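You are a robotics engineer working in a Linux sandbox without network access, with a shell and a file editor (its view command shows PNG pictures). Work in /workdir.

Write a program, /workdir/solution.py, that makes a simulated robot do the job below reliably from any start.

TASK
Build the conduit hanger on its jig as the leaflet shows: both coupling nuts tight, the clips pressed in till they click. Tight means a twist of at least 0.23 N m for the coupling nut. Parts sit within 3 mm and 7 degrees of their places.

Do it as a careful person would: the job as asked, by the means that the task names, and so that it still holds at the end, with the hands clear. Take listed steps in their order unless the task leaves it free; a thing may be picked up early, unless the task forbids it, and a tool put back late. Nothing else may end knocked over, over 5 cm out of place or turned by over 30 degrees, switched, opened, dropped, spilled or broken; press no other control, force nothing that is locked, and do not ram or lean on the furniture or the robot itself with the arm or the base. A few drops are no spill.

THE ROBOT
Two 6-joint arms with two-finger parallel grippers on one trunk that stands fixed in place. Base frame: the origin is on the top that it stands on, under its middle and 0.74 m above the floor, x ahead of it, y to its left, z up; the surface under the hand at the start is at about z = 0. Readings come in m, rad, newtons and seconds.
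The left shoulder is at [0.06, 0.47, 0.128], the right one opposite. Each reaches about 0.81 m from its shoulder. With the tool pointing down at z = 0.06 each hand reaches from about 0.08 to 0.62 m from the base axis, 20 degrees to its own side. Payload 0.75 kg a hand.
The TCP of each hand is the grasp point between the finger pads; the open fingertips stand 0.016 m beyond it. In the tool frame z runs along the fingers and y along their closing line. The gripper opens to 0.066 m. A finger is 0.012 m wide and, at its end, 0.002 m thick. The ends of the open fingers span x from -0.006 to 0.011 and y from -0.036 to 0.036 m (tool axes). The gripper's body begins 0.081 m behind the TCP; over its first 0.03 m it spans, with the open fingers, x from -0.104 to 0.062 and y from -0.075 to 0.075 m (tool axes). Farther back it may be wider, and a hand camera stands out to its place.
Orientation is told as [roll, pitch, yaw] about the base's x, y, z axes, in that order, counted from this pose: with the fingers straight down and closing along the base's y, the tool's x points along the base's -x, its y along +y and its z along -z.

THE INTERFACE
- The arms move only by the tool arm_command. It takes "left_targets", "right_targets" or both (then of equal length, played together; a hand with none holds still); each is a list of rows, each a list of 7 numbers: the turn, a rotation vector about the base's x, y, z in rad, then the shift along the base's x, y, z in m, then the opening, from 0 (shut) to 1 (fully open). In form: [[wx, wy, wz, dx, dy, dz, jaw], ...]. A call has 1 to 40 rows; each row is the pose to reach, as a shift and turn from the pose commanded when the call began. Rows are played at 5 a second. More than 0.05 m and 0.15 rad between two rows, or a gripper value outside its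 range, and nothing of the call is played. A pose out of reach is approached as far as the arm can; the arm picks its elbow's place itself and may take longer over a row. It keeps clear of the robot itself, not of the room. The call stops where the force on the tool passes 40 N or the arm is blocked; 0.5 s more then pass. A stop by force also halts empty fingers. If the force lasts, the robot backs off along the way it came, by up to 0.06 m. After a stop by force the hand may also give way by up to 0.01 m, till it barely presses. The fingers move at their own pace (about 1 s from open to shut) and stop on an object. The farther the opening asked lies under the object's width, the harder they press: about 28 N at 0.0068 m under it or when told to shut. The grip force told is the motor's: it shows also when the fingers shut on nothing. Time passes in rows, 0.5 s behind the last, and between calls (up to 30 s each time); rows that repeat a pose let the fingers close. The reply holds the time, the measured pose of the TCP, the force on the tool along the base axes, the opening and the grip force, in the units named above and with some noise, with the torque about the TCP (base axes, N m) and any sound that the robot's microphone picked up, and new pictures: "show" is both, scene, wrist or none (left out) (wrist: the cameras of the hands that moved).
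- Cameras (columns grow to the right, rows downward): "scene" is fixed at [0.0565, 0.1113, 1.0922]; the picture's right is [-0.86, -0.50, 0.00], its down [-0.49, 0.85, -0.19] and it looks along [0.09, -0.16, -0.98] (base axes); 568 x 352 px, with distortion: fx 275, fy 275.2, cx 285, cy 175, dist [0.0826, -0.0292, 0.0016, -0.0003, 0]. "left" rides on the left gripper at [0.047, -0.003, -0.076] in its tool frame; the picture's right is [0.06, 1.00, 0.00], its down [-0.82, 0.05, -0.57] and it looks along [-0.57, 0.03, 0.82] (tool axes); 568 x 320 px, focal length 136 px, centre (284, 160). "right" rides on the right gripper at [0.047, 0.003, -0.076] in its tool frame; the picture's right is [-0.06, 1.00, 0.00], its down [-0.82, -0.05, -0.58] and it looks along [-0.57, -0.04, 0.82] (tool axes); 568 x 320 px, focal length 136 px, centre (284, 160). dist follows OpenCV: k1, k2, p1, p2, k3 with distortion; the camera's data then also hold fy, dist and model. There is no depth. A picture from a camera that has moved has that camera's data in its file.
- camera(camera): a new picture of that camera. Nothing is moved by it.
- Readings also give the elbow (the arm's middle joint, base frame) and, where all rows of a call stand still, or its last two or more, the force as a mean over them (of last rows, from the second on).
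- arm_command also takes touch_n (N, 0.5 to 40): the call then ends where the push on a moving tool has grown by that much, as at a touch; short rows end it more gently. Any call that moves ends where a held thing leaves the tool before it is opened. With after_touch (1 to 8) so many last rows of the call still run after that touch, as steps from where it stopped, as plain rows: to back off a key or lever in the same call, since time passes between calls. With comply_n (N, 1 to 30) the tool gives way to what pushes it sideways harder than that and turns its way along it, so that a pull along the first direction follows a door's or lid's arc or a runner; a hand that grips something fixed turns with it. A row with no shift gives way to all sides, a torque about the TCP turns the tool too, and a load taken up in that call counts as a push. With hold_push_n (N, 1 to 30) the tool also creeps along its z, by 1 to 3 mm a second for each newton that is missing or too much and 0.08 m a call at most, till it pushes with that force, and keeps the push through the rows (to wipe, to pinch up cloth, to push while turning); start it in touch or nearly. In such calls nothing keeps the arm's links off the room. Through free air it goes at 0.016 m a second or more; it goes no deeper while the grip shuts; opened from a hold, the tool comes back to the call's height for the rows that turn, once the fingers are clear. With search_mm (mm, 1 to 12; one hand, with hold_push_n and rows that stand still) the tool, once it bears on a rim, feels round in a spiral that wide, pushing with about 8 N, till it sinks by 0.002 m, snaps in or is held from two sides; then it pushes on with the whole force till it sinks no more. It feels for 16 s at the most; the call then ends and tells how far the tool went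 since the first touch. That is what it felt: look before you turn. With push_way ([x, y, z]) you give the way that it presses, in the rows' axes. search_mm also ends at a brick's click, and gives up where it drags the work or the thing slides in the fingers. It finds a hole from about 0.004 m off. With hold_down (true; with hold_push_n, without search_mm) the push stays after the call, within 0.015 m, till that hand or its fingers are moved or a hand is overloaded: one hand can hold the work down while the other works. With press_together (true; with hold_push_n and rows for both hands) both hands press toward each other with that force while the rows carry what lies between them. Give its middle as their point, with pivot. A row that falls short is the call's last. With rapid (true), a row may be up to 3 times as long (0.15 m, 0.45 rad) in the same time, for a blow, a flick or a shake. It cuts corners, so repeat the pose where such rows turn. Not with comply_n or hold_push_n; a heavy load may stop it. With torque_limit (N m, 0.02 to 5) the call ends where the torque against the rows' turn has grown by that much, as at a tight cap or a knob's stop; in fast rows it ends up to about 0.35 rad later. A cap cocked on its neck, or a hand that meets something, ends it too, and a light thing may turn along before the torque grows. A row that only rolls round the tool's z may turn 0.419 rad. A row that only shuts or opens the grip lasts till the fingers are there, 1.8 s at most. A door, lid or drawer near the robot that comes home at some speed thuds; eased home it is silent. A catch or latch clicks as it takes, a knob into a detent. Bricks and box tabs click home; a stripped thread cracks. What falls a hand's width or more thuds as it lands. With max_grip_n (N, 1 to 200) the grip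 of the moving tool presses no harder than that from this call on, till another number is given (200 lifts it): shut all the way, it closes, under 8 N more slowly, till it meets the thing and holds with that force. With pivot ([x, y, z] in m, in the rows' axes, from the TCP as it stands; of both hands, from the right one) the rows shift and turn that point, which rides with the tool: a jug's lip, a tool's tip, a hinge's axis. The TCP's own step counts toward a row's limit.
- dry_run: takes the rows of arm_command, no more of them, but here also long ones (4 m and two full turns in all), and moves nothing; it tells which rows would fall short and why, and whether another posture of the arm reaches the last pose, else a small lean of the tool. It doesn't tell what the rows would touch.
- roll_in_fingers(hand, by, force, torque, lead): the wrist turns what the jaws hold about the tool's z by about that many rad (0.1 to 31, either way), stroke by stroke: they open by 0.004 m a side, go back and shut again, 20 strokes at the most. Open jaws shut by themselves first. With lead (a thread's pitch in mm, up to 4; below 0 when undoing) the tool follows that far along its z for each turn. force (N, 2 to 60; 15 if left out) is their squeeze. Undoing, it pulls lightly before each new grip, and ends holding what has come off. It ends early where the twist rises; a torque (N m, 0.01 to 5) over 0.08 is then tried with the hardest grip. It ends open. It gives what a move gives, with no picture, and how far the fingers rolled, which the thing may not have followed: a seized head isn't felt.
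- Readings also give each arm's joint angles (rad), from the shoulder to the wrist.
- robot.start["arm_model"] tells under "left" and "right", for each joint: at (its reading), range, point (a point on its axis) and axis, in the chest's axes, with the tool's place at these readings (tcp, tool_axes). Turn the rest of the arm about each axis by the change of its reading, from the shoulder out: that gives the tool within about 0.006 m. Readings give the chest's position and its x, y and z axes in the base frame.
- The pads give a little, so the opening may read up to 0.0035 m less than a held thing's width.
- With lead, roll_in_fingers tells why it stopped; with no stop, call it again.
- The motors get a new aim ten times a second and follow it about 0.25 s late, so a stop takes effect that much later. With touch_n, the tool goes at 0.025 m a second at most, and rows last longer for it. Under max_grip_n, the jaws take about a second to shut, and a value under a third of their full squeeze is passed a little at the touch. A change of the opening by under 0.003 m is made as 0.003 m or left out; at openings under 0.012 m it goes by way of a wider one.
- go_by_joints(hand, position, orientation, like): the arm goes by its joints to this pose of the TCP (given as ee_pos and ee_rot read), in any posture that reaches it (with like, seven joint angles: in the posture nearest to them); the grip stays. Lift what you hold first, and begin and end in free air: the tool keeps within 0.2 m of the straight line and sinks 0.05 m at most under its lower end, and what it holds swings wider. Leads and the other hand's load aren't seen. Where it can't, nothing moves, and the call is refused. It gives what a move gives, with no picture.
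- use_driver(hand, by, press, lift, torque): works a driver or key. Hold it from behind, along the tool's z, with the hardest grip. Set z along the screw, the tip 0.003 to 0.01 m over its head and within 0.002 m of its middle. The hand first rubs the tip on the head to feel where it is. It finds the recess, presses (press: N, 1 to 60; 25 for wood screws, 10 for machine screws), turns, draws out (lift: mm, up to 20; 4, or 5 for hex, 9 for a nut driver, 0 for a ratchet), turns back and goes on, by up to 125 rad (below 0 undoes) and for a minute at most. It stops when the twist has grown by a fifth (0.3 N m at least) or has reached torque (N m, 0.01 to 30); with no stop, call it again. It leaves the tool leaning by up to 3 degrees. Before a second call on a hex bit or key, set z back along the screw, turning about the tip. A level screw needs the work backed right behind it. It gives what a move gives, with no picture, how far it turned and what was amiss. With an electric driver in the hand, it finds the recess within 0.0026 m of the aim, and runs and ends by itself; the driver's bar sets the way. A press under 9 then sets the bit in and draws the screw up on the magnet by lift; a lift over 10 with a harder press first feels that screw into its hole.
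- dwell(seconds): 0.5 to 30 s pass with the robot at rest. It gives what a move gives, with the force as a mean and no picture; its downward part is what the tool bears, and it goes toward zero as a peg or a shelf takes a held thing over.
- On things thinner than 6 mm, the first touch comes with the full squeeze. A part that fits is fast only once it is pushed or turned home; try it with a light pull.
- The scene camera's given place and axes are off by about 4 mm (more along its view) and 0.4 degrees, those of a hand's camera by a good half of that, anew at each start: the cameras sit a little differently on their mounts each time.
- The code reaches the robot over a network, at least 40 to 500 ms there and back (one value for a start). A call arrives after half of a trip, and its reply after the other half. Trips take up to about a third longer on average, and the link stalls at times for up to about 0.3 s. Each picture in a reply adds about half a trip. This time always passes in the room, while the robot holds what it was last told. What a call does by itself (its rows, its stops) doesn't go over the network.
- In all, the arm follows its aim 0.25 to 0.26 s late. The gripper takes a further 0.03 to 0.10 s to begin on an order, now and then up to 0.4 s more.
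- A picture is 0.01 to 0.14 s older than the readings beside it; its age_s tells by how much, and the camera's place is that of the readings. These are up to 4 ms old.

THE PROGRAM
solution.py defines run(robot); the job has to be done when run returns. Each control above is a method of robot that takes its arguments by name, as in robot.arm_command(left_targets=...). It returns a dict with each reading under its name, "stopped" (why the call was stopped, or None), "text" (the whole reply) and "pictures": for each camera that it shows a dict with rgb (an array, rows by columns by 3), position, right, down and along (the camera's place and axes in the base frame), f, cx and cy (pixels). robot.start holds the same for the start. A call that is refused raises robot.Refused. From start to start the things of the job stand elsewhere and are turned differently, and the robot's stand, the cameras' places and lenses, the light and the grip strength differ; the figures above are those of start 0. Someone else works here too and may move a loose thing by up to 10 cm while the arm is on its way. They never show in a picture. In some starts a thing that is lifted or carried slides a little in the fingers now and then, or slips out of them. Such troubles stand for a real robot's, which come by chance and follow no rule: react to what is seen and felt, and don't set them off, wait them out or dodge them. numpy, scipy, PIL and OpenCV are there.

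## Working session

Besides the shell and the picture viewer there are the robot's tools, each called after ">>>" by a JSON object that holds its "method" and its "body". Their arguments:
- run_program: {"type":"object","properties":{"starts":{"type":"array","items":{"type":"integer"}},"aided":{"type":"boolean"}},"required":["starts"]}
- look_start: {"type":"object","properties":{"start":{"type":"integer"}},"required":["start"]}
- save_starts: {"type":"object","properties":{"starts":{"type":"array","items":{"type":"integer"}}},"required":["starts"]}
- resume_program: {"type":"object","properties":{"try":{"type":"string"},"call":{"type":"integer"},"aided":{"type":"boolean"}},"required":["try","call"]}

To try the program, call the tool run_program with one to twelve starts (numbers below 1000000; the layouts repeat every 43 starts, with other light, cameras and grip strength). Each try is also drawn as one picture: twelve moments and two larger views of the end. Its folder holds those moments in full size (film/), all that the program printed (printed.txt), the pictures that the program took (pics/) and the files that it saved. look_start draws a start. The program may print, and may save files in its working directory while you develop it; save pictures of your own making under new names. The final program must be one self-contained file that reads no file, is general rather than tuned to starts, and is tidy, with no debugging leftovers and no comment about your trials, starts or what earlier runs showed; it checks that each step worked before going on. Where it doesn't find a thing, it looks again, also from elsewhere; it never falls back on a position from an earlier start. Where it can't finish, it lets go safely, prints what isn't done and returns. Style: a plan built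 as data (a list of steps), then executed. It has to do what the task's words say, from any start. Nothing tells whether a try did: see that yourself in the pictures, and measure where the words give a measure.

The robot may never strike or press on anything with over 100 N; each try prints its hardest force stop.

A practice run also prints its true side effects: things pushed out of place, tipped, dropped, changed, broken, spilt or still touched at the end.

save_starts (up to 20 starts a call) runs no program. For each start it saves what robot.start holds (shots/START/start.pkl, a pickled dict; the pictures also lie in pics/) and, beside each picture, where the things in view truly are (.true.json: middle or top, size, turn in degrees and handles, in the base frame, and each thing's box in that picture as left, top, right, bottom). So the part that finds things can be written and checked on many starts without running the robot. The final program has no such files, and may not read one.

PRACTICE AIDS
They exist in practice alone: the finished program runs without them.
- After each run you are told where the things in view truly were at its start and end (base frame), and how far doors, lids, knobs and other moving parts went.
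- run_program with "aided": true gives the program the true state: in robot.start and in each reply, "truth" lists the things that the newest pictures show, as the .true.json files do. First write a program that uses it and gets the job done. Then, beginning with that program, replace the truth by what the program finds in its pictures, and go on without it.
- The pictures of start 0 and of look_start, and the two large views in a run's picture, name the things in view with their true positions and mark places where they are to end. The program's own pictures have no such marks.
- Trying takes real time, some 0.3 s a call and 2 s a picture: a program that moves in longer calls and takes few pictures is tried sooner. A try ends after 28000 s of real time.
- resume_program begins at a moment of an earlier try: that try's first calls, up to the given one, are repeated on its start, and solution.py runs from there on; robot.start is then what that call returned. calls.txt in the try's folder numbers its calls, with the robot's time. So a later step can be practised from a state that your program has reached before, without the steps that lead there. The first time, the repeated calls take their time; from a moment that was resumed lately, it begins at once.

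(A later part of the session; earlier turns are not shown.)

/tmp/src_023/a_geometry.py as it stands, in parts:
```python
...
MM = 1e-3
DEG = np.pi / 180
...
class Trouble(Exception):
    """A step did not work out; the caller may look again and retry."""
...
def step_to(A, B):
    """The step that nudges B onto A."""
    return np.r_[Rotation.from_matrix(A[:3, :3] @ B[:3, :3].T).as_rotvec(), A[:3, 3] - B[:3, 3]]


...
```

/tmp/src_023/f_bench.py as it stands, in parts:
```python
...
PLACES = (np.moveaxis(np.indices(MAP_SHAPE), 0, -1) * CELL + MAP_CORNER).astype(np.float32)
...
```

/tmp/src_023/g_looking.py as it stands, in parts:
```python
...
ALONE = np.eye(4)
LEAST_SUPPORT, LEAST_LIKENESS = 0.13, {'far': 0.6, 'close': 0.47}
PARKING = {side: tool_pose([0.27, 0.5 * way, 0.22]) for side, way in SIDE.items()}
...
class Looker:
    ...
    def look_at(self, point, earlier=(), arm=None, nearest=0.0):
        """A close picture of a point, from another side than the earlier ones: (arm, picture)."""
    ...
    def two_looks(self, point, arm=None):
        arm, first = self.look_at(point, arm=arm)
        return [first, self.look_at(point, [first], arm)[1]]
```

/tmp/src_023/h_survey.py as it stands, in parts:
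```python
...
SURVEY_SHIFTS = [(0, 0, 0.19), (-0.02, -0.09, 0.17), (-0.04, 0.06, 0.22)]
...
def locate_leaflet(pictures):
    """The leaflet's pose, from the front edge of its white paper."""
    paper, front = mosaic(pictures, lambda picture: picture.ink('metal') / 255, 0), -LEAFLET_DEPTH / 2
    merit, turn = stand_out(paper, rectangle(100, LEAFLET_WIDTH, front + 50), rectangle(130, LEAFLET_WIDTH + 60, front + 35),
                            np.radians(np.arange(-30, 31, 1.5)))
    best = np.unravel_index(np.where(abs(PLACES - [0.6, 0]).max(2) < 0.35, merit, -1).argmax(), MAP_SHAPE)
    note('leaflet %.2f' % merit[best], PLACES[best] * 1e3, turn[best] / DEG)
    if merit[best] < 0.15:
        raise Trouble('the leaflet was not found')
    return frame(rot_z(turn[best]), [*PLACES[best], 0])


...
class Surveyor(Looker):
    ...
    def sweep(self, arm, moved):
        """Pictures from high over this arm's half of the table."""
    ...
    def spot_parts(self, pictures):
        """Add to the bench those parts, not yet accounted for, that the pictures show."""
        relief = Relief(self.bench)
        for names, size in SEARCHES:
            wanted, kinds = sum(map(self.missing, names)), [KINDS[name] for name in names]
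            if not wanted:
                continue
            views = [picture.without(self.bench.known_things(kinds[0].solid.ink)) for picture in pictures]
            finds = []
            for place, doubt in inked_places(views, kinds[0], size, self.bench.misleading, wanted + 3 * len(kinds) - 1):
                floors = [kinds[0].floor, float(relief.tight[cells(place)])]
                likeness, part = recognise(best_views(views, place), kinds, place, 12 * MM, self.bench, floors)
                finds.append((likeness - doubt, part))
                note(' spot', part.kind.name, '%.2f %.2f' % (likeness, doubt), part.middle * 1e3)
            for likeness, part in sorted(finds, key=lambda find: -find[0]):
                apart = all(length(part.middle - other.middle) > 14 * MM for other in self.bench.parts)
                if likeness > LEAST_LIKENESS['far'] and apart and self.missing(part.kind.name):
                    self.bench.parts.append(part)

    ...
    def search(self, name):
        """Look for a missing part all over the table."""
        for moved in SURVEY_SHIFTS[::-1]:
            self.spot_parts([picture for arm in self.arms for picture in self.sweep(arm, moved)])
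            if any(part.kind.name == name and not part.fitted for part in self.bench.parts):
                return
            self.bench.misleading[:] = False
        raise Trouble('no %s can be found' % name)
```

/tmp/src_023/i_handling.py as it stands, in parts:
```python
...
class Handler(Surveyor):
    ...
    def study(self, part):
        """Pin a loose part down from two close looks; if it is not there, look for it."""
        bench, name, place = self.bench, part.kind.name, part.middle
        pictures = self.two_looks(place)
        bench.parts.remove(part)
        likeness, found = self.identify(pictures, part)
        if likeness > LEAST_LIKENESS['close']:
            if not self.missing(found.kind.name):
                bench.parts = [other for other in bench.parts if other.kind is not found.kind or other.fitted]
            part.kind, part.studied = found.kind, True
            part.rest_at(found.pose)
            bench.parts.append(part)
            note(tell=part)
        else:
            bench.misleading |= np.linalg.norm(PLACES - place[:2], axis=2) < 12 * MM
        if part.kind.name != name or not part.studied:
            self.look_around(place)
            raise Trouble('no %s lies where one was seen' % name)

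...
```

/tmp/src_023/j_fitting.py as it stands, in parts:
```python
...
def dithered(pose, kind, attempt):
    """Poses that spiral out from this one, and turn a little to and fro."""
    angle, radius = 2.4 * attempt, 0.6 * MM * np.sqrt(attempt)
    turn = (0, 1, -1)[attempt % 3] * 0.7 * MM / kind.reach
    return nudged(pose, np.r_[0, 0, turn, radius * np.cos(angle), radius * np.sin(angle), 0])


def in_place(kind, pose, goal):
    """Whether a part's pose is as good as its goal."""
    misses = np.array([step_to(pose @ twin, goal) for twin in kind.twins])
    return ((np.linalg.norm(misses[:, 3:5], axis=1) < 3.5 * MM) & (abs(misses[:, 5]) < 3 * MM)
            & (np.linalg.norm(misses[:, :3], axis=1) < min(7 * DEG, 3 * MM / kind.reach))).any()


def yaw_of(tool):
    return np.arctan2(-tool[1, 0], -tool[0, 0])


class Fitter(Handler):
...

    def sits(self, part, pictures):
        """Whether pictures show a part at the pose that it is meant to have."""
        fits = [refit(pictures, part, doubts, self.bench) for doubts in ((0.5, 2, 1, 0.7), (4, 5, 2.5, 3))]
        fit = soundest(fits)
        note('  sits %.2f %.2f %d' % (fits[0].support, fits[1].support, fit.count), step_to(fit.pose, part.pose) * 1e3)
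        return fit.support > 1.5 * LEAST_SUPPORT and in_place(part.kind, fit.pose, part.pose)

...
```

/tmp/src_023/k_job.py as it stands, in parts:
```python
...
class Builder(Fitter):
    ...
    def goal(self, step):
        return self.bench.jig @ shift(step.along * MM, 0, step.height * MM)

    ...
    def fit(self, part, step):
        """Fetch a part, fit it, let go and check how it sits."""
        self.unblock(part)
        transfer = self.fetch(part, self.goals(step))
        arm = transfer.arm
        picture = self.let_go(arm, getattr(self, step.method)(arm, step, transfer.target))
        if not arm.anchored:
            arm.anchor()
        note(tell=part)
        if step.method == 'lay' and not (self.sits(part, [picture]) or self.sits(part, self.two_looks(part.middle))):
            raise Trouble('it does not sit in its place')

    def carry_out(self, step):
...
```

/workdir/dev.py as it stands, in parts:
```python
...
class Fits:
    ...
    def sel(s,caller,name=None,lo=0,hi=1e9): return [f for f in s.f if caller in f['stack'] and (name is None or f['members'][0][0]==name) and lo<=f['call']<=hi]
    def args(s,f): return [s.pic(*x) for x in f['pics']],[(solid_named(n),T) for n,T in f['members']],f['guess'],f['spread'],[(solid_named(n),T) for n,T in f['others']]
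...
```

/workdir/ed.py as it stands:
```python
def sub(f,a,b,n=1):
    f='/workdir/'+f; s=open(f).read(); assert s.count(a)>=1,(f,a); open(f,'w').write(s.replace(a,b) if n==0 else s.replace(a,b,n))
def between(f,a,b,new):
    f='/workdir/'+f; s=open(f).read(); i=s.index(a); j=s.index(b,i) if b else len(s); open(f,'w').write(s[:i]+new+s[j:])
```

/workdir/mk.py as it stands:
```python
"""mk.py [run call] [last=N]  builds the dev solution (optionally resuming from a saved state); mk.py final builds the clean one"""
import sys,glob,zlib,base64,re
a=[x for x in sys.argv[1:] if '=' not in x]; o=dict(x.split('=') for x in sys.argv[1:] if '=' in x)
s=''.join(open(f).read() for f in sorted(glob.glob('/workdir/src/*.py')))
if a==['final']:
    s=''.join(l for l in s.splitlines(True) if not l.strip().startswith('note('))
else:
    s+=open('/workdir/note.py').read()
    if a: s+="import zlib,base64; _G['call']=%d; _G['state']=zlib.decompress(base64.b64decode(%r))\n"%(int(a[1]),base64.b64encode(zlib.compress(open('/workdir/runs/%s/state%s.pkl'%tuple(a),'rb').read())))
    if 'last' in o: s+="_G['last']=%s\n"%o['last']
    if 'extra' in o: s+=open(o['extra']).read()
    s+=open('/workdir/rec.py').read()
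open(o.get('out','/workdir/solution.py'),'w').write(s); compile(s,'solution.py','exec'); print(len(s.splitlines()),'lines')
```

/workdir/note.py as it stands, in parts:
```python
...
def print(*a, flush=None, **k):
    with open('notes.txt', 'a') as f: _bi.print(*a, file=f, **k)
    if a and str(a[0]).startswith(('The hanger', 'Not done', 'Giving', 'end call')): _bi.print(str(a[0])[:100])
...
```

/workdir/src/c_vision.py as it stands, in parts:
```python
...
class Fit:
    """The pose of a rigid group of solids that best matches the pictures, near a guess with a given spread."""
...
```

View /workdir/v/a.png

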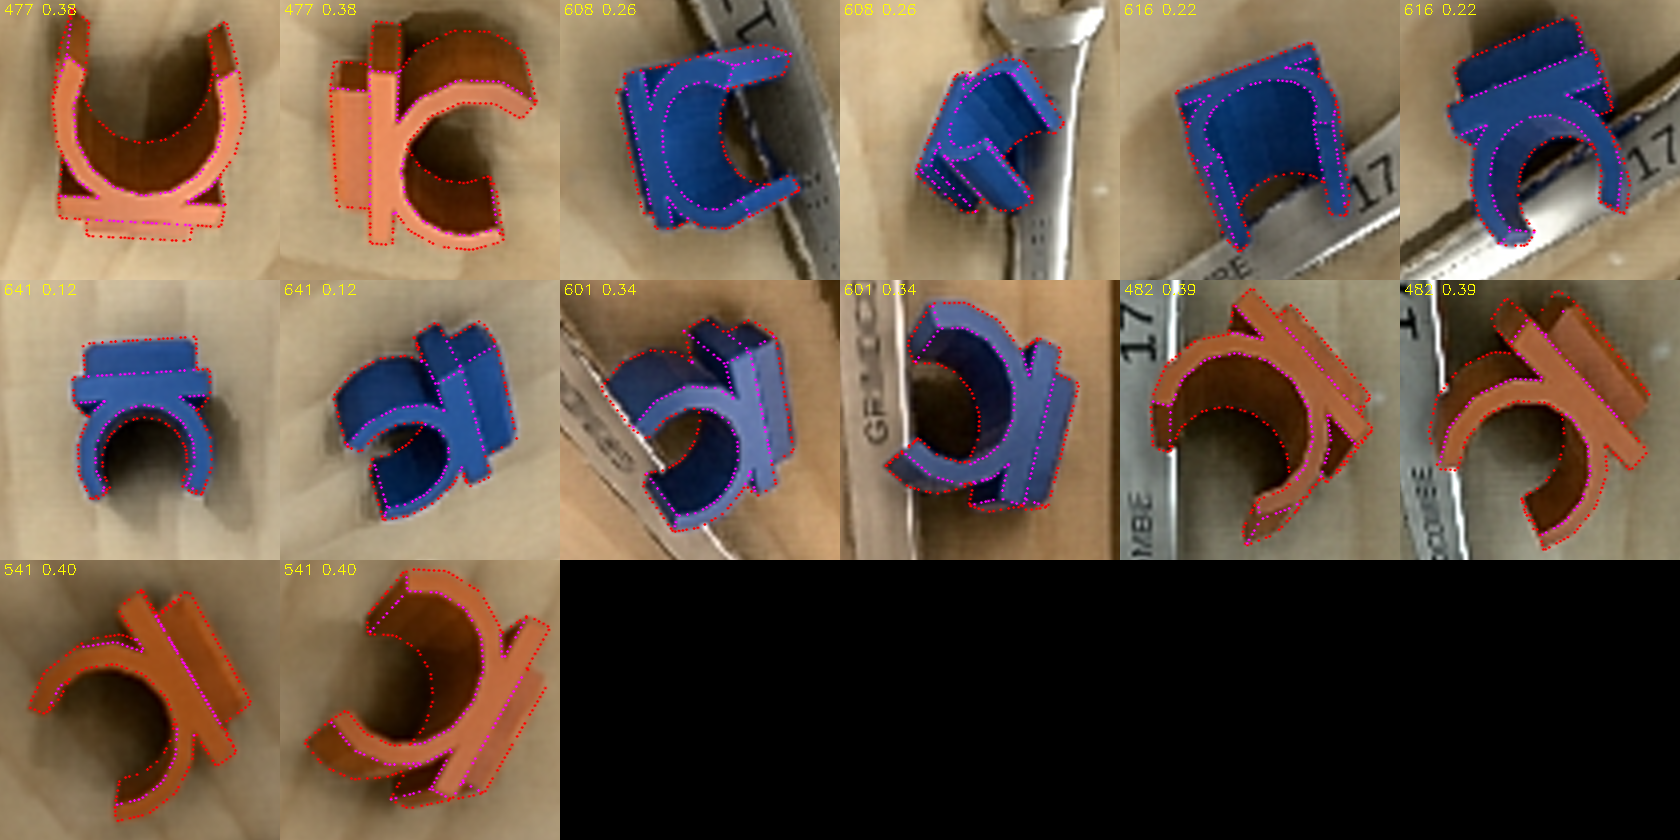

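```bash
cd /workdir && python - <<'E'
from ed import *
sub('src/g_looking.py',"LEAST_SUPPORT, LEAST_LIKENESS = 0.13, {'far': 0.6, 'close': 0.47}","LEAST_SUPPORT, LEAST_LIKENESS = 0.13, 0.6")
sub('src/h_survey.py',"LEAST_LIKENESS['far']","LEAST_LIKENESS")
sub('src/i_handling.py',"LEAST_LIKENESS['close']","LEAST_LIKENESS")
sub('src/h_survey.py','''        """Look for a missing part all over the table."""
        for moved in SURVEY_SHIFTS[::-1]:
            self.spot_parts([picture for arm in self.arms for picture in self.sweep(arm, moved)])
            if any(part.kind.name == name and not part.fitted for part in self.bench.parts):
                return
            self.bench.misleading[:] = False
''','''        """Look for a missing part all over the table; if that fails, look afresh for all loose parts."""
        for attempt, moved in enumerate(SURVEY_SHIFTS[::-1]):
            pictures = [picture for arm in self.arms for picture in self.sweep(arm, moved)]
            if attempt:
                self.bench.parts = [part for part in self.bench.parts if part.fitted]
                self.bench.misleading[:] = False
            self.spot_parts(pictures)
            if any(part.kind.name == name and not part.fitted for part in self.bench.parts):
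                return
''')
sub('src/h_survey.py',"abs(PLACES - [0.6, 0]).max(2) < 0.35","(abs(PLACES - [0.65, 0]) < [0.2, 0.35]).all(2)")
sub('src/j_fitting.py',"    turn = (0, 1, -1)[attempt % 3] * 0.7 * MM / kind.reach\n","    turn = (0, 1, -1)[attempt % 3] * radius / kind.reach\n")
between('src/j_fitting.py','def in_place','def yaw_of','''def in_place(kind, pose, goal, slack=3 * MM):
    """Whether a part's pose is as good as its goal."""
    misses = np.array([step_to(pose @ twin, goal) for twin in kind.twins])
    return ((np.linalg.norm(misses[:, 3:5], axis=1) < slack) & (abs(misses[:, 5]) < slack)
            & (np.linalg.norm(misses[:, :3], axis=1) < min(7 * DEG, slack / kind.reach))).any()


''')
sub('src/j_fitting.py','def sits(self, part, pictures):','def sits(self, part, pictures, slack=3 * MM):')
sub('src/j_fitting.py','in_place(part.kind, fit.pose, part.pose)','in_place(part.kind, fit.pose, part.pose, slack)')
sub('src/k_job.py','''        if step.method == 'lay' and not (self.sits(part, [picture]) or self.sits(part, self.two_looks(part.middle))):
            raise Trouble('it does not sit in its place')
''','''        if step.method == 'lay' and not self.sits(part, [picture], 1.3 * MM):
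            if not self.sits(part, self.two_looks(part.middle)):
                raise Trouble('it does not sit in its place')
''')
E
grep -h -B1 "  sits" runs/023_*/notes.txt | grep sits | python -c "
import sys,re,numpy as np
for l in sys.stdin:
    v=[float(x) for x in re.search(r'\[(.*)\]',l).group(1).split()]
    if np.hypot(*v[3:5])>1.3 or abs(v[5])>1.3: print(l.rstrip())
"; cat > t49.py <<'E'
from dev import *
for run in ('023_start53','023_start50','023_start44'):
    F=Fits(run)
    for f in F.sel('sits','bolt'):
        fit=Fit(*F.args(f)); print(run,f['call'],len(f['pics']),'%.2f %.2f'%(f['support'],fit.support),step_to(fit.pose,f['guess'])*1e3)
E
python t49.py; awk '/== step 2/,/== step 3/' runs/023_start53/notes.txt | cut -c1-200
```

```text
  sits 0.60 0.70 111 [48 -14 -7.1 -0.4 0.6 1.7]
  sits 0.60 0.71 54 [12 8.8 4.0 -0.6 0.2 2.4]
  sits 0.43 0.53 115 [30 4.9 -1.7 0.6 1.0 2.3]
  sits 0.58 0.58 485 [5.8 -1.9 -0.4 -0.2 0.0 1.6]
  sits 0.66 0.70 51 [0.9 1.2 -1.4 1.7 -0.4 -0.2]
  sits 0.76 0.78 142 [5.4 3.3 14 1.6 -1.2 -0.2]
  sits 0.55 0.56 355 [-4.7 -1.4 -0.8 -1.4 -0.5 0.2]
  sits 0.54 0.53 354 [-2.9 -1.0 0.9 -1.4 -0.5 0.1]
  sits 0.44 0.44 351 [-1.9 -2.4 4.6 -1.4 -0.3 -0.1]
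  sits 0.40 0.44 72 [-1.5 -0.3 -0.9 -1.9 0.6 0.5]
  sits 0.45 0.58 114 [-7.8 -83 -8.2 -0.5 -0.2 5.9]
  sits 0.20 0.31 298 [-23 -5.5 -2.5 -1.1 -0.5 5.0]
  sits 0.69 0.70 144 [0.1 -0.3 7.1 0.1 -1.4 -0.3]
  sits 0.64 0.65 143 [-1.4 -0.6 0.6 -1.1 0.8 -0.3]
023_start53 99 1 0.40 0.33 [-2.09 -1.8  -3.72 -1.42  0.23  0.44]
023_start53 99 1 0.44 0.43 [ -6.96  -0.38 -23.45  -1.38   0.23   2.28]
023_start53 130 1 0.76 0.74 [ 2.47  6.52  3.83  0.04 -0.03  0.2 ]
023_start53 130 1 0.86 0.86 [ 7.35 21.3   9.14 -0.17  0.05  0.73]
023_start50 76 1 0.66 0.69 [ 0.47 -0.07 -2.86  1.87 -0.34 -0.12]
023_start50 76 1 0.70 0.73 [  0.93   6.19 -15.6    2.15  -0.36   1.02]
023_start50 127 1 0.76 0.75 [-2.38 -0.42 -1.91 -0.01  0.48 -0.05]
023_start50 127 1 0.80 0.79 [-16.19  -9.54  -9.23  -0.18   0.78   1.02]
023_start44 66 1 0.72 0.74 [-0.98  2.79 -9.62 -0.24  0.01  0.04]
023_start44 66 1 0.77 0.78 [ -3.8   16.35 -42.62  -0.08   0.04   1.56]
023_start44 136 1 0.66 0.68 [-4.22  1.62 -2.28  0.4   0.07 -0.07]
023_start44 136 1 0.71 0.70 [-13.59   6.69  -8.2    0.37  -0.09   0.65]
== step 2 square washer call 130 t 339 cpu 75
 study square washer rest 0 1.19 [42 43 43] [1.2 0.1 -1.0 -0.0 0.0 0.1] [340 119 18] [-0.9 0.6 1.3]
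   truth [345 120  17] -83.0 0 mine [340 119 18]
 take left pitch 0 w 41 final 0.45 134 [-1.9 0.4 0.1 -0.1] short [-0.4 0.4 -0.3] push 2 gap 40.3 N 32
  held 0.31 0.31 0.31 #0 155 [1.9 -2.3 2.0 0.6 -0.4 -0.8] seat 0.21 148 [-0.1 0.0 0.7 -0.4]
  held 0.33 0.33 0.35 #0 155 [1.1 -3.0 3.1 0.6 -0.4 -0.7] seat 0.24 151 [-0.2 0.3 0.6 -0.4]
h1.1 h0.9 h0.9 h1.8 h1.0 h0.2 h0.5 lower 1.4 aimed -3.7 push -0>7 [-4.3 -0.3 -0.8]
   truth [280 -25  32] 0.0 1 mine [277 -27 27]
  sits 0.45 0.58 114 [-7.8 -83 -8.2 -0.5 -0.2 5.9]
  sits 0.20 0.31 298 [-23 -5.5 -2.5 -1.1 -0.5 5.0]
Trouble with the square washer at -125 mm: it does not sit in its place.

== step 2 square washer call 164 t 416 cpu 78
 study square washer rest 0 0.68 [35 28 28] [2.3 -1.4 0.4 -1.4 0.9 2.8] [276 -29 32] [0.4 -2.9 1.9]
   truth [280 -25  32] 0.0 1 mine [276 -29 32]
 take right pitch 0 w 41 final 0.63 121 [1.3 0.5 1.5 0.2] short [-0.3 -0.1 0.0] push 1 gap 40.3 N 33
  held 0.61 0.61 0.62 #0 151 [-3.1 0.6 5.7 -1.1 -0.1 -0.2] seat 0.53 169 [0.1 0.3 0.1 -0.2]
  held 0.63 0.63 0.64 #0 150 [-2.5 0.6 6.2 -1.2 -0.1 -0.2] seat 0.55 164 [-0.1 -0.0 0.2 -0.1]
h0.6 h0.7 h1.4 h1.2 h1.3 h0.5 lower -2.3 aimed -7.1 push 1>10 [8.2 -0.6 0.4]
   truth [280 -25  27] 1.0 0 mine [277 -27 27]
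  sits 0.64 0.69 114 [-1.8 -0.1 9.6 -0.0 -0.1 0.2]

== step 3 square washer call 196 t 478 cpu 81
```

```bash
cd /workdir && python - <<'E'
from ed import *
between('src/j_fitting.py','def in_place','def yaw_of','''def in_place(kind, pose, goal):
    """Whether a part's pose is as good as its goal."""
    misses = np.array([step_to(pose @ twin, goal) for twin in kind.twins])
    return ((np.linalg.norm(misses[:, 3:5], axis=1) < 3.5 * MM) & (abs(misses[:, 5]) < 3 * MM)
            & (np.linalg.norm(misses[:, :3], axis=1) < min(7 * DEG, 3 * MM / kind.reach))).any()


''')
sub('src/j_fitting.py','def sits(self, part, pictures, slack=3 * MM):','def sits(self, part, pictures):')
sub('src/j_fitting.py','in_place(part.kind, fit.pose, part.pose, slack)','in_place(part.kind, fit.pose, part.pose)')
sub('src/k_job.py','''        if step.method == 'lay' and not self.sits(part, [picture], 1.3 * MM):
            if not self.sits(part, self.two_looks(part.middle)):
                raise Trouble('it does not sit in its place')
''','''        if step.method == 'lay' and not self.sits(part, [picture, self.look_at(part.middle, [picture], arm)[1]]):
            raise Trouble('it does not sit in its place')
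''')
E
python mk.py && cat t39.py && timeout 300 python t39.py 023_start49 2>&1 | tail -30 | cut -c1-200
```

```text
2108 lines
import sys,os
os.environ['OMP_NUM_THREADS']='1'
from dev import Replay
r=Replay(sys.argv[1]); os.makedirs('/tmp/rpx',exist_ok=True); os.chdir('/tmp/rpx'); os.system('rm -f notes.txt')
g={'__name__':'sol'}; exec(compile(open('/workdir/solution.py').read(),'solution.py','exec'),g); g['run'](r)
Traceback (most recent call last):
  File "/workdir/t39.py", line 5, in <module>
    g={'__name__':'sol'}; exec(compile(open('/workdir/solution.py').read(),'solution.py','exec'),g); g['run'](r)
                                                                                                     ~~~~~~~~^^^
  File "solution.py", line 2106, in run
    try: _run(r)
         ~~~~^^^
  File "solution.py", line 2046, in run
    builder.build()
    ~~~~~~~~~~~~~^^
  File "solution.py", line 2027, in build
    self.carry_out(step)
    ~~~~~~~~~~~~~~^^^^^^
  File "solution.py", line 2008, in carry_out
    self.fit(part, step)
    ~~~~~~~~^^^^^^^^^^^^
  File "solution.py", line 1996, in fit
    transfer = self.fetch(part, self.goals(step))
  File "solution.py", line 1686, in fetch
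    self.take(part, transfer)
    ~~~~~~~~~^^^^^^^^^^^^^^^^
  File "solution.py", line 1594, in take
    fit = refit([arm.picture()], part, (0.3, 3, 2.5, 0.8), self.bench)
                 ~~~~~~~~~~~^^
  File "solution.py", line 729, in picture
    shot = self.reply['pictures'][self.side]
           ~~~~~~~~~~~~~~~~~~~~~~^^^^^^^^^^^
KeyError: 'right'
```

>>> {"method": "run_program", "body": {"starts": [49,57,58,59,60,61,62,63,64,65,66,67], "aided": true}}

```text
start 49: the program ran to its end; ended at 1810 s after 694 calls; force stops 0; side effects: none; picture: runs/025_start49/film.png
truly, at the start (base frame, m): slotted strut middle [0.329, -0.048, 0.011], turned 88.0 degrees; hex bolt middle [0.153, -0.032, 0.024], turned 69.0 degrees; square washer middle [0.24, 0.241, 0.017], turned -117.0 degrees; saddle washer middle [0.442, 0.185, 0.008], turned 36.0 degrees; hex bolt middle [0.387, -0.115, 0.024], turned -66.0 degrees; square washer middle [0.208, 0.177, 0.017], turned -117.0 degrees; saddle washer middle [0.359, 0.237, 0.008], turned 11.0 degrees; coupling nut middle [0.346, -0.232, 0.009], turned 31.0 degrees; coupling nut middle [0.232, -0.397, 0.009], turned -26.0 degrees; small conduit clip middle [0.231, -0.449, 0.011], turned 5.0 degrees; large conduit clip middle [0.046, -0.315, 0.011], turned -145.0 degrees; large conduit clip middle [0.417, -0.294, 0.011], turned -112.0 degrees; small conduit clip middle [0.066, -0.201, 0.011], turned -88.0 degrees; washer holder middle [0.224, 0.209, 0.007], turned -117.0 degrees; clip holder middle [0.3, -0.4, 0.008], turned -90.0 degrees; conduit hanger leaflet middle [0.59, -0.136, 0.133], turned -83.0 degrees
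truly, at the end (base frame, m): slotted strut middle [0.23, -0.1, 0.041], turned 90.0 degrees; hex bolt middle [0.23, 0.025, 0.042], turned 25.0 degrees; square washer middle [0.23, -0.226, 0.027], turned -90.0 degrees; saddle washer middle [0.229, -0.225, 0.049], turned -90.0 degrees; square washer middle [0.23, 0.025, 0.027], turned 0.0 degrees; saddle washer middle [0.23, 0.025, 0.049], turned -89.0 degrees; coupling nut middle [0.23, 0.025, 0.072], turned -14.0 degrees; coupling nut middle [0.23, -0.225, 0.072], turned -28.0 degrees; small conduit clip middle [0.23, -0.175, 0.061], turned 89.0 degrees; large conduit clip middle [0.23, -0.125, 0.064], turned 90.0 degrees; large conduit clip middle [0.23, -0.075, 0.064], turned -90.0 degrees; small conduit clip middle [0.23, -0.025, 0.061], turned 90.0 degrees; clip holder middle [0.3, -0.4, 0.008], turned -90.0 degrees; spanner middle [0.398, -0.421, 0.005], turned -86.0 degrees; washer holder middle [0.224, 0.209, 0.007], turned -117.0 degrees
The hanger is built.
end call 694 t 1810 cpu 128 MB 196

start 57: the program ran to its end; ended at 1315 s after 542 calls; force stops 0; side effects: none; picture: runs/025_start57/film.png
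truly, at the start (base frame, m): slotted strut middle [0.395, 0.05, 0.011], turned -90.0 degrees; hex bolt middle [0.273, 0.278, 0.024], turned -98.0 degrees; square washer middle [0.332, 0.436, 0.017], turned -110.0 degrees; saddle washer middle [0.177, 0.174, 0.008], turned 100.0 degrees; hex bolt middle [0.478, 0.413, 0.024], turned 20.0 degrees; square washer middle [0.307, 0.368, 0.017], turned -110.0 degrees; saddle washer middle [0.48, 0.281, 0.008], turned -82.0 degrees; coupling nut middle [0.349, -0.053, 0.009], turned 147.0 degrees; coupling nut middle [0.116, -0.081, 0.009], turned 149.0 degrees; small conduit clip middle [0.279, -0.43, 0.011], turned 86.0 degrees; large conduit clip middle [0.475, 0.151, 0.011], turned -99.0 degrees; large conduit clip middle [0.488, -0.274, 0.018], turned -27.0 degrees; small conduit clip middle [0.035, -0.166, 0.011], turned 103.0 degrees; clip holder middle [0.35, -0.25, 0.008], turned -90.0 degrees; spanner middle [0.486, -0.262, 0.005], turned -69.0 degrees; conduit hanger leaflet middle [0.644, 0.089, 0.133], turned -95.0 degrees
truly, at the end (base frame, m): slotted strut middle [0.28, 0.05, 0.041], turned 90.0 degrees; square washer middle [0.28, -0.075, 0.027], turned 90.0 degrees; saddle washer middle [0.281, 0.175, 0.049], turned 90.0 degrees; hex bolt middle [0.28, -0.075, 0.042], turned -35.0 degrees; saddle washer middle [0.28, -0.075, 0.049], turned -90.0 degrees; coupling nut middle [0.28, 0.175, 0.072], turned -85.0 degrees; coupling nut middle [0.28, -0.075, 0.072], turned -19.0 degrees; small conduit clip middle [0.28, -0.025, 0.061], turned -90.0 degrees; large conduit clip middle [0.28, 0.075, 0.064], turned 90.0 degrees; large conduit clip middle [0.28, 0.025, 0.064], turned -90.0 degrees; small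 conduit clip middle [0.28, 0.125, 0.061], turned -90.0 degrees; washer holder middle [0.319, 0.402, 0.007], turned -110.0 degrees; clip holder middle [0.35, -0.25, 0.008], turned -90.0 degrees; spanner middle [0.486, -0.262, 0.005], turned -69.0 degrees
The hanger is built.
end call 542 t 1315 cpu 98 MB 199

start 58: the program ran to its end; ended at 1470 s after 607 calls; force stops 0; side effects: none; picture: runs/025_start58/film.png
truly, at the start (base frame, m): slotted strut middle [0.125, -0.012, 0.011], turned -85.0 degrees; hex bolt middle [0.565, 0.217, 0.024], turned -178.0 degrees; square washer middle [0.353, 0.424, 0.017], turned -80.0 degrees; saddle washer middle [0.138, 0.342, 0.008], turned -152.0 degrees; hex bolt middle [0.313, 0.272, 0.024], turned -167.0 degrees; square washer middle [0.365, 0.353, 0.017], turned -80.0 degrees; saddle washer middle [0.229, 0.372, 0.008], turned 57.0 degrees; coupling nut middle [0.09, -0.31, 0.009], turned -101.0 degrees; coupling nut middle [0.116, -0.202, 0.009], turned -126.0 degrees; small conduit clip middle [0.181, -0.2, 0.011], turned 103.0 degrees; large conduit clip middle [0.426, 0.081, 0.011], turned -157.0 degrees; large conduit clip middle [0.47, -0.317, 0.016], turned 30.0 degrees; small conduit clip middle [0.176, -0.29, 0.011], turned 71.0 degrees; clip holder middle [0.35, -0.25, 0.008], turned -90.0 degrees; conduit hanger leaflet middle [0.641, -0.03, 0.133], turned -87.0 degrees; washer holder middle [0.359, 0.389, 0.007], turned -80.0 degrees
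truly, at the end (base frame, m): slotted strut middle [0.28, 0.051, 0.041], turned -90.0 degrees; hex bolt middle [0.28, -0.075, 0.042], turned 145.0 degrees; square washer middle [0.28, -0.075, 0.027], turned 89.0 degrees; saddle washer middle [0.279, -0.075, 0.049], turned 90.0 degrees; saddle washer middle [0.28, 0.175, 0.049], turned -90.0 degrees; coupling nut middle [0.28, -0.075, 0.072], turned -27.0 degrees; coupling nut middle [0.28, 0.175, 0.072], turned -20.0 degrees; small conduit clip middle [0.281, 0.126, 0.061], turned -90.0 degrees; large conduit clip middle [0.28, 0.076, 0.064], turned -90.0 degrees; large conduit clip middle [0.28, 0.026, 0.064], turned -90.0 degrees; small conduit clip middle [0.28, -0.024, 0.061], turned 90.0 degrees; washer holder middle [0.359, 0.389, 0.007], turned -80.0 degrees; clip holder middle [0.35, -0.25, 0.008], turned -90.0 degrees; spanner middle [0.465, -0.281, 0.005], turned -105.0 degrees
The hanger is built.
end call 607 t 1470 cpu 111 MB 199

start 59: the program ran to its end; ended at 1433 s after 572 calls; force stops 0; side effects: none; picture: runs/025_start59/film.png
truly, at the start (base frame, m): slotted strut middle [0.403, -0.012, 0.011], turned -88.0 degrees; hex bolt middle [0.474, 0.249, 0.024], turned 6.0 degrees; square washer middle [0.402, 0.278, 0.017], turned -85.0 degrees; saddle washer middle [0.188, 0.249, 0.008], turned 23.0 degrees; hex bolt middle [0.468, 0.066, 0.024], turned 46.0 degrees; square washer middle [0.408, 0.207, 0.017], turned -85.0 degrees; saddle washer middle [0.459, 0.397, 0.008], turned -38.0 degrees; coupling nut middle [0.339, -0.096, 0.009], turned -166.0 degrees; coupling nut middle [0.152, -0.174, 0.009], turned 111.0 degrees; small conduit clip middle [0.268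, -0.31, 0.011], turned 22.0 degrees; large conduit clip middle [0.061, -0.296, 0.011], turned 76.0 degrees; large conduit clip middle [0.244, -0.422, 0.011], turned -27.0 degrees; small conduit clip middle [0.377, -0.533, 0.011], turned 147.0 degrees; washer holder middle [0.405, 0.242, 0.007], turned -85.0 degrees; conduit hanger leaflet middle [0.622, 0.03, 0.133], turned -94.0 degrees; clip holder middle [0.35, -0.35, 0.008], turned -90.0 degrees
truly, at the end (base frame, m): slotted strut middle [0.28, -0.05, 0.041], turned -90.0 degrees; square washer middle [0.28, -0.175, 0.027], turned 90.0 degrees; saddle washer middle [0.281, 0.075, 0.049], turned -90.0 degrees; saddle washer middle [0.279, -0.175, 0.049], turned -91.0 degrees; coupling nut middle [0.28, 0.075, 0.072], turned -87.0 degrees; coupling nut middle [0.28, -0.175, 0.072], turned 141.0 degrees; small conduit clip middle [0.281, 0.025, 0.061], turned -90.0 degrees; large conduit clip middle [0.28, -0.025, 0.064], turned 90.0 degrees; large conduit clip middle [0.28, -0.075, 0.064], turned -90.0 degrees; small conduit clip middle [0.28, -0.125, 0.061], turned 90.0 degrees; clip holder middle [0.35, -0.35, 0.008], turned -90.0 degrees; spanner middle [0.445, -0.311, 0.005], turned -103.0 degrees; washer holder middle [0.405, 0.243, 0.007], turned -85.0 degrees
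The hanger is built.
end call 572 t 1433 cpu 101 MB 196

start 60: the program ran to its end; ended at 1567 s after 713 calls; force stops 0; side effects: none; picture: runs/025_start60/film.png
truly, at the start (base frame, m): slotted strut middle [0.376, 0.037, 0.011], turned -92.0 degrees; hex bolt middle [0.404, 0.279, 0.024], turned -113.0 degrees; square washer middle [0.319, 0.369, 0.017], turned -93.0 degrees; saddle washer middle [0.325, 0.501, 0.008], turned -104.0 degrees; hex bolt middle [0.129, 0.185, 0.024], turned 111.0 degrees; square washer middle [0.316, 0.297, 0.017], turned -93.0 degrees; saddle washer middle [0.066, 0.327, 0.008], turned 23.0 degrees; coupling nut middle [0.115, -0.263, 0.009], turned 14.0 degrees; coupling nut middle [0.144, -0.088, 0.009], turned -138.0 degrees; small conduit clip middle [0.461, -0.247, 0.015], turned -138.0 degrees; large conduit clip middle [0.458, 0.129, 0.011], turned 14.0 degrees; large conduit clip middle [0.278, -0.445, 0.011], turned 176.0 degrees; small conduit clip middle [0.19, -0.342, 0.011], turned -80.0 degrees; washer holder middle [0.317, 0.333, 0.007], turned -93.0 degrees; clip holder middle [0.35, -0.25, 0.008], turned -90.0 degrees; spanner middle [0.436, -0.264, 0.005], turned -93.0 degrees
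truly, at the end (base frame, m): slotted strut middle [0.28, 0.05, 0.041], turned 90.0 degrees; hex bolt middle [0.28, -0.075, 0.042], turned -155.0 degrees; square washer middle [0.28, -0.076, 0.027], turned 89.0 degrees; saddle washer middle [0.28, -0.075, 0.049], turned 90.0 degrees; saddle washer middle [0.28, 0.175, 0.049], turned 90.0 degrees; coupling nut middle [0.28, -0.075, 0.072], turned -92.0 degrees; coupling nut middle [0.28, 0.175, 0.072], turned -141.0 degrees; small conduit clip middle [0.28, 0.125, 0.061], turned -90.0 degrees; large conduit clip middle [0.28, 0.075, 0.064], turned 90.0 degrees; large conduit clip middle [0.28, 0.025, 0.064], turned 90.0 degrees; small conduit clip middle [0.28, -0.025, 0.061], turned -90.0 degrees; washer holder middle [0.317, 0.333, 0.007], turned -93.0 degrees; clip holder middle [0.35, -0.25, 0.008], turned -90.0 degrees; spanner middle [0.436, -0.264, 0.005], turned -93.0 degrees
The hanger is built.
end call 713 t 1567 cpu 114 MB 196

start 61: the program ran to its end; ended at 1583 s after 625 calls; force stops 0; side effects: none; picture: runs/025_start61/film.png
truly, at the start (base frame, m): slotted strut middle [0.282, 0.033, 0.011], turned -86.0 degrees; hex bolt middle [0.225, 0.499, 0.024], turned 137.0 degrees; square washer middle [0.272, 0.419, 0.017], turned -91.0 degrees; saddle washer middle [0.395, 0.346, 0.008], turned 141.0 degrees; hex bolt middle [0.267, 0.284, 0.024], turned 120.0 degrees; square washer middle [0.271, 0.347, 0.017], turned -91.0 degrees; saddle washer middle [0.381, 0.13, 0.008], turned 57.0 degrees; coupling nut middle [0.349, 0.009, 0.009], turned -44.0 degrees; coupling nut middle [0.072, -0.129, 0.009], turned -90.0 degrees; small conduit clip middle [0.352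, -0.179, 0.017], turned 159.0 degrees; large conduit clip middle [0.122, -0.144, 0.011], turned 76.0 degrees; large conduit clip middle [0.084, -0.051, 0.011], turned 6.0 degrees; small conduit clip middle [0.25, -0.415, 0.011], turned -28.0 degrees; spanner middle [0.371, -0.241, 0.005], turned -84.0 degrees; clip holder middle [0.25, -0.25, 0.008], turned -90.0 degrees; conduit hanger leaflet middle [0.547, 0.07, 0.133], turned -90.0 degrees
truly, at the end (base frame, m): slotted strut middle [0.18, 0.049, 0.041], turned 90.0 degrees; saddle washer middle [0.179, -0.076, 0.049], turned 90.0 degrees; square washer middle [0.18, 0.175, 0.027], turned 180.0 degrees; saddle washer middle [0.181, 0.174, 0.049], turned -91.0 degrees; coupling nut middle [0.18, 0.175, 0.072], turned -152.0 degrees; coupling nut middle [0.18, -0.075, 0.072], turned -15.0 degrees; small conduit clip middle [0.181, 0.124, 0.061], turned -90.0 degrees; large conduit clip middle [0.18, 0.024, 0.064], turned 90.0 degrees; large conduit clip middle [0.18, 0.074, 0.064], turned -90.0 degrees; small conduit clip middle [0.18, -0.026, 0.061], turned -90.0 degrees; washer holder middle [0.271, 0.383, 0.007], turned -91.0 degrees; clip holder middle [0.25, -0.25, 0.008], turned -90.0 degrees; spanner middle [0.372, -0.242, 0.005], turned -84.0 degrees
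The hanger is built.
end call 625 t 1583 cpu 128 MB 200

start 62: the program ran to its end; ended at 1611 s after 611 calls; force stops 0; side effects: none; picture: runs/025_start62/film.png
truly, at the start (base frame, m): slotted strut middle [0.348, 0.098, 0.011], turned -85.0 degrees; hex bolt middle [0.093, 0.088, 0.024], turned -111.0 degrees; square washer middle [0.307, 0.427, 0.017], turned -88.0 degrees; saddle washer middle [0.447, 0.459, 0.008], turned -109.0 degrees; hex bolt middle [0.236, 0.342, 0.024], turned -148.0 degrees; square washer middle [0.31, 0.355, 0.017], turned -88.0 degrees; saddle washer middle [0.158, 0.367, 0.008], turned 9.0 degrees; coupling nut middle [0.23, -0.243, 0.009], turned -148.0 degrees; coupling nut middle [0.229, -0.141, 0.009], turned -90.0 degrees; small conduit clip middle [0.107, 0.026, 0.011], turned -107.0 degrees; large conduit clip middle [0.372, -0.296, 0.018], turned -136.0 degrees; large conduit clip middle [0.251, -0.312, 0.011], turned 164.0 degrees; small conduit clip middle [0.103, -0.154, 0.011], turned -179.0 degrees; washer holder middle [0.309, 0.391, 0.007], turned -88.0 degrees; spanner middle [0.381, -0.229, 0.005], turned -95.0 degrees; clip holder middle [0.3, -0.2, 0.008], turned -90.0 degrees
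truly, at the end (base frame, m): slotted strut middle [0.23, 0.1, 0.041], turned -90.0 degrees; square washer middle [0.23, -0.025, 0.027], turned 179.0 degrees; saddle washer middle [0.23, -0.025, 0.049], turned 89.0 degrees; saddle washer middle [0.23, 0.225, 0.049], turned 90.0 degrees; coupling nut middle [0.23, -0.025, 0.072], turned -22.0 degrees; coupling nut middle [0.23, 0.225, 0.072], turned -149.0 degrees; small conduit clip middle [0.23, 0.025, 0.061], turned 90.0 degrees; large conduit clip middle [0.23, 0.125, 0.064], turned 90.0 degrees; large conduit clip middle [0.23, 0.075, 0.064], turned -89.0 degrees; small conduit clip middle [0.23, 0.175, 0.061], turned -90.0 degrees; washer holder middle [0.309, 0.391, 0.007], turned -88.0 degrees; spanner middle [0.381, -0.229, 0.005], turned -95.0 degrees; clip holder middle [0.298, -0.201, 0.008], turned -91.0 degrees
The hanger is built.
end call 611 t 1611 cpu 112 MB 204

start 63: the program ran to its end; ended at 1554 s after 673 calls; force stops 0; side effects: none; picture: runs/025_start63/film.png
truly, at the start (base frame, m): slotted strut middle [0.319, 0.154, 0.011], turned -92.0 degrees; hex bolt middle [0.362, 0.497, 0.024], turned 174.0 degrees; square washer middle [0.233, 0.413, 0.017], turned -99.0 degrees; saddle washer middle [0.394, 0.161, 0.008], turned -144.0 degrees; hex bolt middle [0.112, 0.221, 0.024], turned -105.0 degrees; square washer middle [0.222, 0.342, 0.017], turned -99.0 degrees; saddle washer middle [0.359, 0.35, 0.008], turned 117.0 degrees; coupling nut middle [0.138, -0.173, 0.009], turned 12.0 degrees; coupling nut middle [0.051, -0.202, 0.009], turned -62.0 degrees; small conduit clip middle [0.14, 0.026, 0.011], turned 25.0 degrees; large conduit clip middle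 [0.185, -0.12, 0.011], turned -93.0 degrees; large conduit clip middle [0.337, -0.178, 0.011], turned -40.0 degrees; small conduit clip middle [0.302, -0.406, 0.011], turned -30.0 degrees; washer holder middle [0.228, 0.377, 0.007], turned -99.0 degrees; conduit hanger leaflet middle [0.576, 0.176, 0.133], turned -86.0 degrees; clip holder middle [0.288, -0.19, 0.008], turned -99.0 degrees
truly, at the end (base frame, m): slotted strut middle [0.23, 0.1, 0.041], turned 90.0 degrees; saddle washer middle [0.231, 0.225, 0.049], turned -90.0 degrees; saddle washer middle [0.23, -0.025, 0.049], turned 89.0 degrees; coupling nut middle [0.23, 0.225, 0.072], turned -143.0 degrees; coupling nut middle [0.23, -0.025, 0.072], turned -39.0 degrees; small conduit clip middle [0.23, 0.175, 0.061], turned -90.0 degrees; large conduit clip middle [0.23, 0.125, 0.064], turned -90.0 degrees; large conduit clip middle [0.23, 0.075, 0.064], turned -90.0 degrees; small conduit clip middle [0.23, 0.025, 0.061], turned -90.0 degrees; washer holder middle [0.228, 0.377, 0.007], turned -99.0 degrees; clip holder middle [0.287, -0.191, 0.008], turned -99.0 degrees; spanner middle [0.489, -0.173, 0.005], turned -105.0 degrees
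The hanger is built.
end call 673 t 1554 cpu 129 MB 195

start 64: the program ran to its end; ended at 1657 s after 699 calls; force stops 0; side effects: none; picture: runs/025_start64/film.png
truly, at the start (base frame, m): slotted strut middle [0.193, 0.183, 0.011], turned 94.0 degrees; hex bolt middle [0.226, 0.55, 0.024], turned -4.0 degrees; square washer middle [0.353, 0.467, 0.017], turned -102.0 degrees; saddle washer middle [0.412, 0.166, 0.008], turned 70.0 degrees; hex bolt middle [0.048, 0.343, 0.024], turned 9.0 degrees; square washer middle [0.338, 0.397, 0.017], turned -102.0 degrees; saddle washer middle [0.368, 0.298, 0.008], turned 86.0 degrees; coupling nut middle [0.148, -0.248, 0.009], turned 137.0 degrees; coupling nut middle [0.282, -0.175, 0.009], turned -97.0 degrees; small conduit clip middle [0.207, -0.109, 0.011], turned -69.0 degrees; large conduit clip middle [0.185, -0.044, 0.011], turned -167.0 degrees; large conduit clip middle [0.304, -0.104, 0.011], turned 143.0 degrees; small conduit clip middle [0.401, 0.08, 0.011], turned 75.0 degrees; clip holder middle [0.35, -0.2, 0.008], turned -90.0 degrees; spanner middle [0.488, -0.148, 0.005], turned -72.0 degrees; washer holder middle [0.345, 0.432, 0.007], turned -102.0 degrees
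truly, at the end (base frame, m): slotted strut middle [0.28, 0.1, 0.041], turned 90.0 degrees; hex bolt middle [0.28, -0.025, 0.042], turned -95.0 degrees; square washer middle [0.28, -0.025, 0.027], turned 89.0 degrees; saddle washer middle [0.279, -0.025, 0.049], turned -90.0 degrees; saddle washer middle [0.281, 0.225, 0.049], turned -90.0 degrees; coupling nut middle [0.28, -0.025, 0.072], turned -26.0 degrees; coupling nut middle [0.28, 0.225, 0.072], turned 169.0 degrees; small conduit clip middle [0.28, 0.025, 0.061], turned -91.0 degrees; large conduit clip middle [0.28, 0.125, 0.064], turned -90.0 degrees; large conduit clip middle [0.28, 0.075, 0.064], turned 90.0 degrees; small conduit clip middle [0.28, 0.175, 0.061], turned -90.0 degrees; washer holder middle [0.345, 0.432, 0.007], turned -102.0 degrees; clip holder middle [0.353, -0.198, 0.008], turned -91.0 degrees; conduit hanger leaflet middle [0.602, 0.225, 0.133], turned -79.0 degrees
The hanger is built.
end call 699 t 1657 cpu 117 MB 195

start 65: the program ran to its end; ended at 502 s after 205 calls; force stops 11, the hardest at 57 N; side effects: ch saddle1 is still touched; picture: runs/025_start65/film.png
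truly, at the start (base frame, m): slotted strut middle [0.409, -0.053, 0.011], turned 77.0 degrees; hex bolt middle [0.152, 0.248, 0.024], turned 116.0 degrees; square washer middle [0.323, 0.309, 0.017], turned -102.0 degrees; saddle washer middle [0.369, 0.402, 0.008], turned 88.0 degrees; hex bolt middle [0.459, 0.15, 0.024], turned 152.0 degrees; square washer middle [0.308, 0.239, 0.017], turned -102.0 degrees; saddle washer middle [0.147, 0.366, 0.008], turned 8.0 degrees; coupling nut middle [0.158, -0.362, 0.009], turned 96.0 degrees; coupling nut middle [0.187, 0.003, 0.009], turned -104.0 degrees; small conduit clip middle [0.411, -0.356, 0.014], turned 66.0 degrees; large conduit clip middle [0.131, -0.146, 0.011], turned -26.0 degrees; large conduit clip middle [0.273, -0.461, 0.011], turned 69.0 degrees; small conduit clip middle [0.205, -0.255, 0.011], turned 160.0 degrees; washer holder middle [0.315, 0.274, 0.007], turned -102.0 degrees; clip holder middle [0.35, -0.35, 0.008], turned -90.0 degrees; conduit hanger leaflet middle [0.639, -0.117, 0.133], turned -103.0 degrees
truly, at the end (base frame, m): slotted strut middle [0.28, -0.05, 0.041], turned 90.0 degrees; hex bolt middle [0.28, -0.175, 0.042], turned -89.0 degrees; square washer middle [0.281, -0.175, 0.027], turned -90.0 degrees; saddle washer middle [0.369, 0.402, 0.008], turned 88.0 degrees; square washer middle [0.279, 0.075, 0.027], turned 90.0 degrees; saddle washer middle [0.268, 0.501, 0.202], turned 91.0 degrees; coupling nut middle [0.158, -0.362, 0.009], turned 96.0 degrees; coupling nut middle [0.187, 0.003, 0.009], turned -104.0 degrees; small conduit clip middle [0.411, -0.356, 0.014], turned 66.0 degrees; large conduit clip middle [0.131, -0.146, 0.011], turned -26.0 degrees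; large conduit clip middle [0.273, -0.461, 0.011], turned 69.0 degrees; small conduit clip middle [0.205, -0.255, 0.011], turned 160.0 degrees; clip holder middle [0.35, -0.35, 0.008], turned -90.0 degrees; spanner middle [0.431, -0.376, 0.005], turned -100.0 degrees; washer holder middle [0.315, 0.274, 0.007], turned -102.0 degrees
Giving up: the saddle washer at -125 mm did not work out.
Not done: the saddle washer at -125 mm; the saddle washer at +125 mm; the coupling nut at -125 mm; t
end call 205 t 502 cpu 64 MB 202

start 66: the program ran to its end; ended at 1626 s after 632 calls; force stops 0; side effects: none; picture: runs/025_start66/film.png
truly, at the start (base frame, m): slotted strut middle [0.358, 0.005, 0.011], turned -88.0 degrees; hex bolt middle [0.124, 0.106, 0.024], turned -43.0 degrees; square washer middle [0.284, 0.282, 0.017], turned -93.0 degrees; saddle washer middle [0.404, 0.278, 0.008], turned -98.0 degrees; hex bolt middle [0.089, 0.282, 0.024], turned 141.0 degrees; square washer middle [0.281, 0.21, 0.017], turned -93.0 degrees; saddle washer middle [0.165, 0.362, 0.008], turned -104.0 degrees; coupling nut middle [0.105, -0.039, 0.009], turned 48.0 degrees; coupling nut middle [0.151, -0.356, 0.009], turned -6.0 degrees; small conduit clip middle [0.061, -0.246, 0.011], turned -87.0 degrees; large conduit clip middle [0.372, -0.412, 0.018], turned 155.0 degrees; large conduit clip middle [0.152, -0.238, 0.011], turned 41.0 degrees; small conduit clip middle [0.24, -0.356, 0.011], turned 119.0 degrees; washer holder middle [0.282, 0.246, 0.007], turned -93.0 degrees; clip holder middle [0.3, -0.35, 0.008], turned -90.0 degrees; spanner middle [0.398, -0.338, 0.005], turned -102.0 degrees
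truly, at the end (base frame, m): slotted strut middle [0.23, -0.05, 0.041], turned 90.0 degrees; square washer middle [0.23, -0.175, 0.027], turned -90.0 degrees; saddle washer middle [0.229, 0.075, 0.049], turned 90.0 degrees; saddle washer middle [0.23, -0.175, 0.049], turned 90.0 degrees; coupling nut middle [0.23, 0.075, 0.072], turned -99.0 degrees; coupling nut middle [0.23, -0.175, 0.072], turned -90.0 degrees; small conduit clip middle [0.23, 0.025, 0.061], turned -88.0 degrees; large conduit clip middle [0.23, -0.075, 0.064], turned -90.0 degrees; large conduit clip middle [0.23, -0.025, 0.064], turned -90.0 degrees; small conduit clip middle [0.23, -0.125, 0.061], turned -90.0 degrees; clip holder middle [0.3, -0.35, 0.008], turned -90.0 degrees; spanner middle [0.398, -0.338, 0.005], turned -102.0 degrees; washer holder middle [0.282, 0.246, 0.007], turned -93.0 degrees
The hanger is built.
end call 632 t 1626 cpu 112 MB 199

start 67: the program ran to its end; ended at 1733 s after 674 calls; force stops 0; side effects: none; picture: runs/025_start67/film.png
truly, at the start (base frame, m): slotted strut middle [0.417, 0.107, 0.011], turned -86.0 degrees; hex bolt middle [0.504, 0.274, 0.024], turned 135.0 degrees; square washer middle [0.331, 0.423, 0.017], turned -75.0 degrees; saddle washer middle [0.19, 0.249, 0.008], turned 83.0 degrees; hex bolt middle [0.167, 0.031, 0.024], turned -115.0 degrees; square washer middle [0.349, 0.353, 0.017], turned -75.0 degrees; saddle washer middle [0.617, 0.221, 0.008], turned -110.0 degrees; coupling nut middle [0.189, -0.027, 0.009], turned 76.0 degrees; coupling nut middle [0.194, -0.27, 0.009], turned 164.0 degrees; small conduit clip middle [0.445, -0.166, 0.011], turned 66.0 degrees; large conduit clip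 middle [0.256, -0.425, 0.011], turned -144.0 degrees; large conduit clip middle [0.436, -0.342, 0.016], turned -58.0 degrees; small conduit clip middle [0.421, -0.292, 0.018], turned 53.0 degrees; clip holder middle [0.35, -0.25, 0.008], turned -90.0 degrees; conduit hanger leaflet middle [0.601, -0.062, 0.133], turned -88.0 degrees; spanner middle [0.416, -0.299, 0.005], turned -93.0 degrees
truly, at the end (base frame, m): slotted strut middle [0.28, 0.05, 0.041], turned 90.0 degrees; hex bolt middle [0.28, -0.075, 0.042], turned 85.0 degrees; square washer middle [0.28, -0.075, 0.027], turned 90.0 degrees; saddle washer middle [0.281, 0.175, 0.049], turned 90.0 degrees; saddle washer middle [0.28, -0.075, 0.049], turned 90.0 degrees; coupling nut middle [0.28, 0.175, 0.072], turned -88.0 degrees; coupling nut middle [0.28, -0.075, 0.072], turned -31.0 degrees; small conduit clip middle [0.28, 0.125, 0.061], turned -90.0 degrees; large conduit clip middle [0.28, 0.025, 0.064], turned -90.0 degrees; large conduit clip middle [0.28, 0.075, 0.064], turned -90.0 degrees; small conduit clip middle [0.28, -0.025, 0.061], turned -90.0 degrees; washer holder middle [0.34, 0.388, 0.007], turned -75.0 degrees; spanner middle [0.416, -0.299, 0.005], turned -92.0 degrees; clip holder middle [0.35, -0.25, 0.008], turned -90.0 degrees
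The hanger is built.
end call 674 t 1733 cpu 118 MB 200
```

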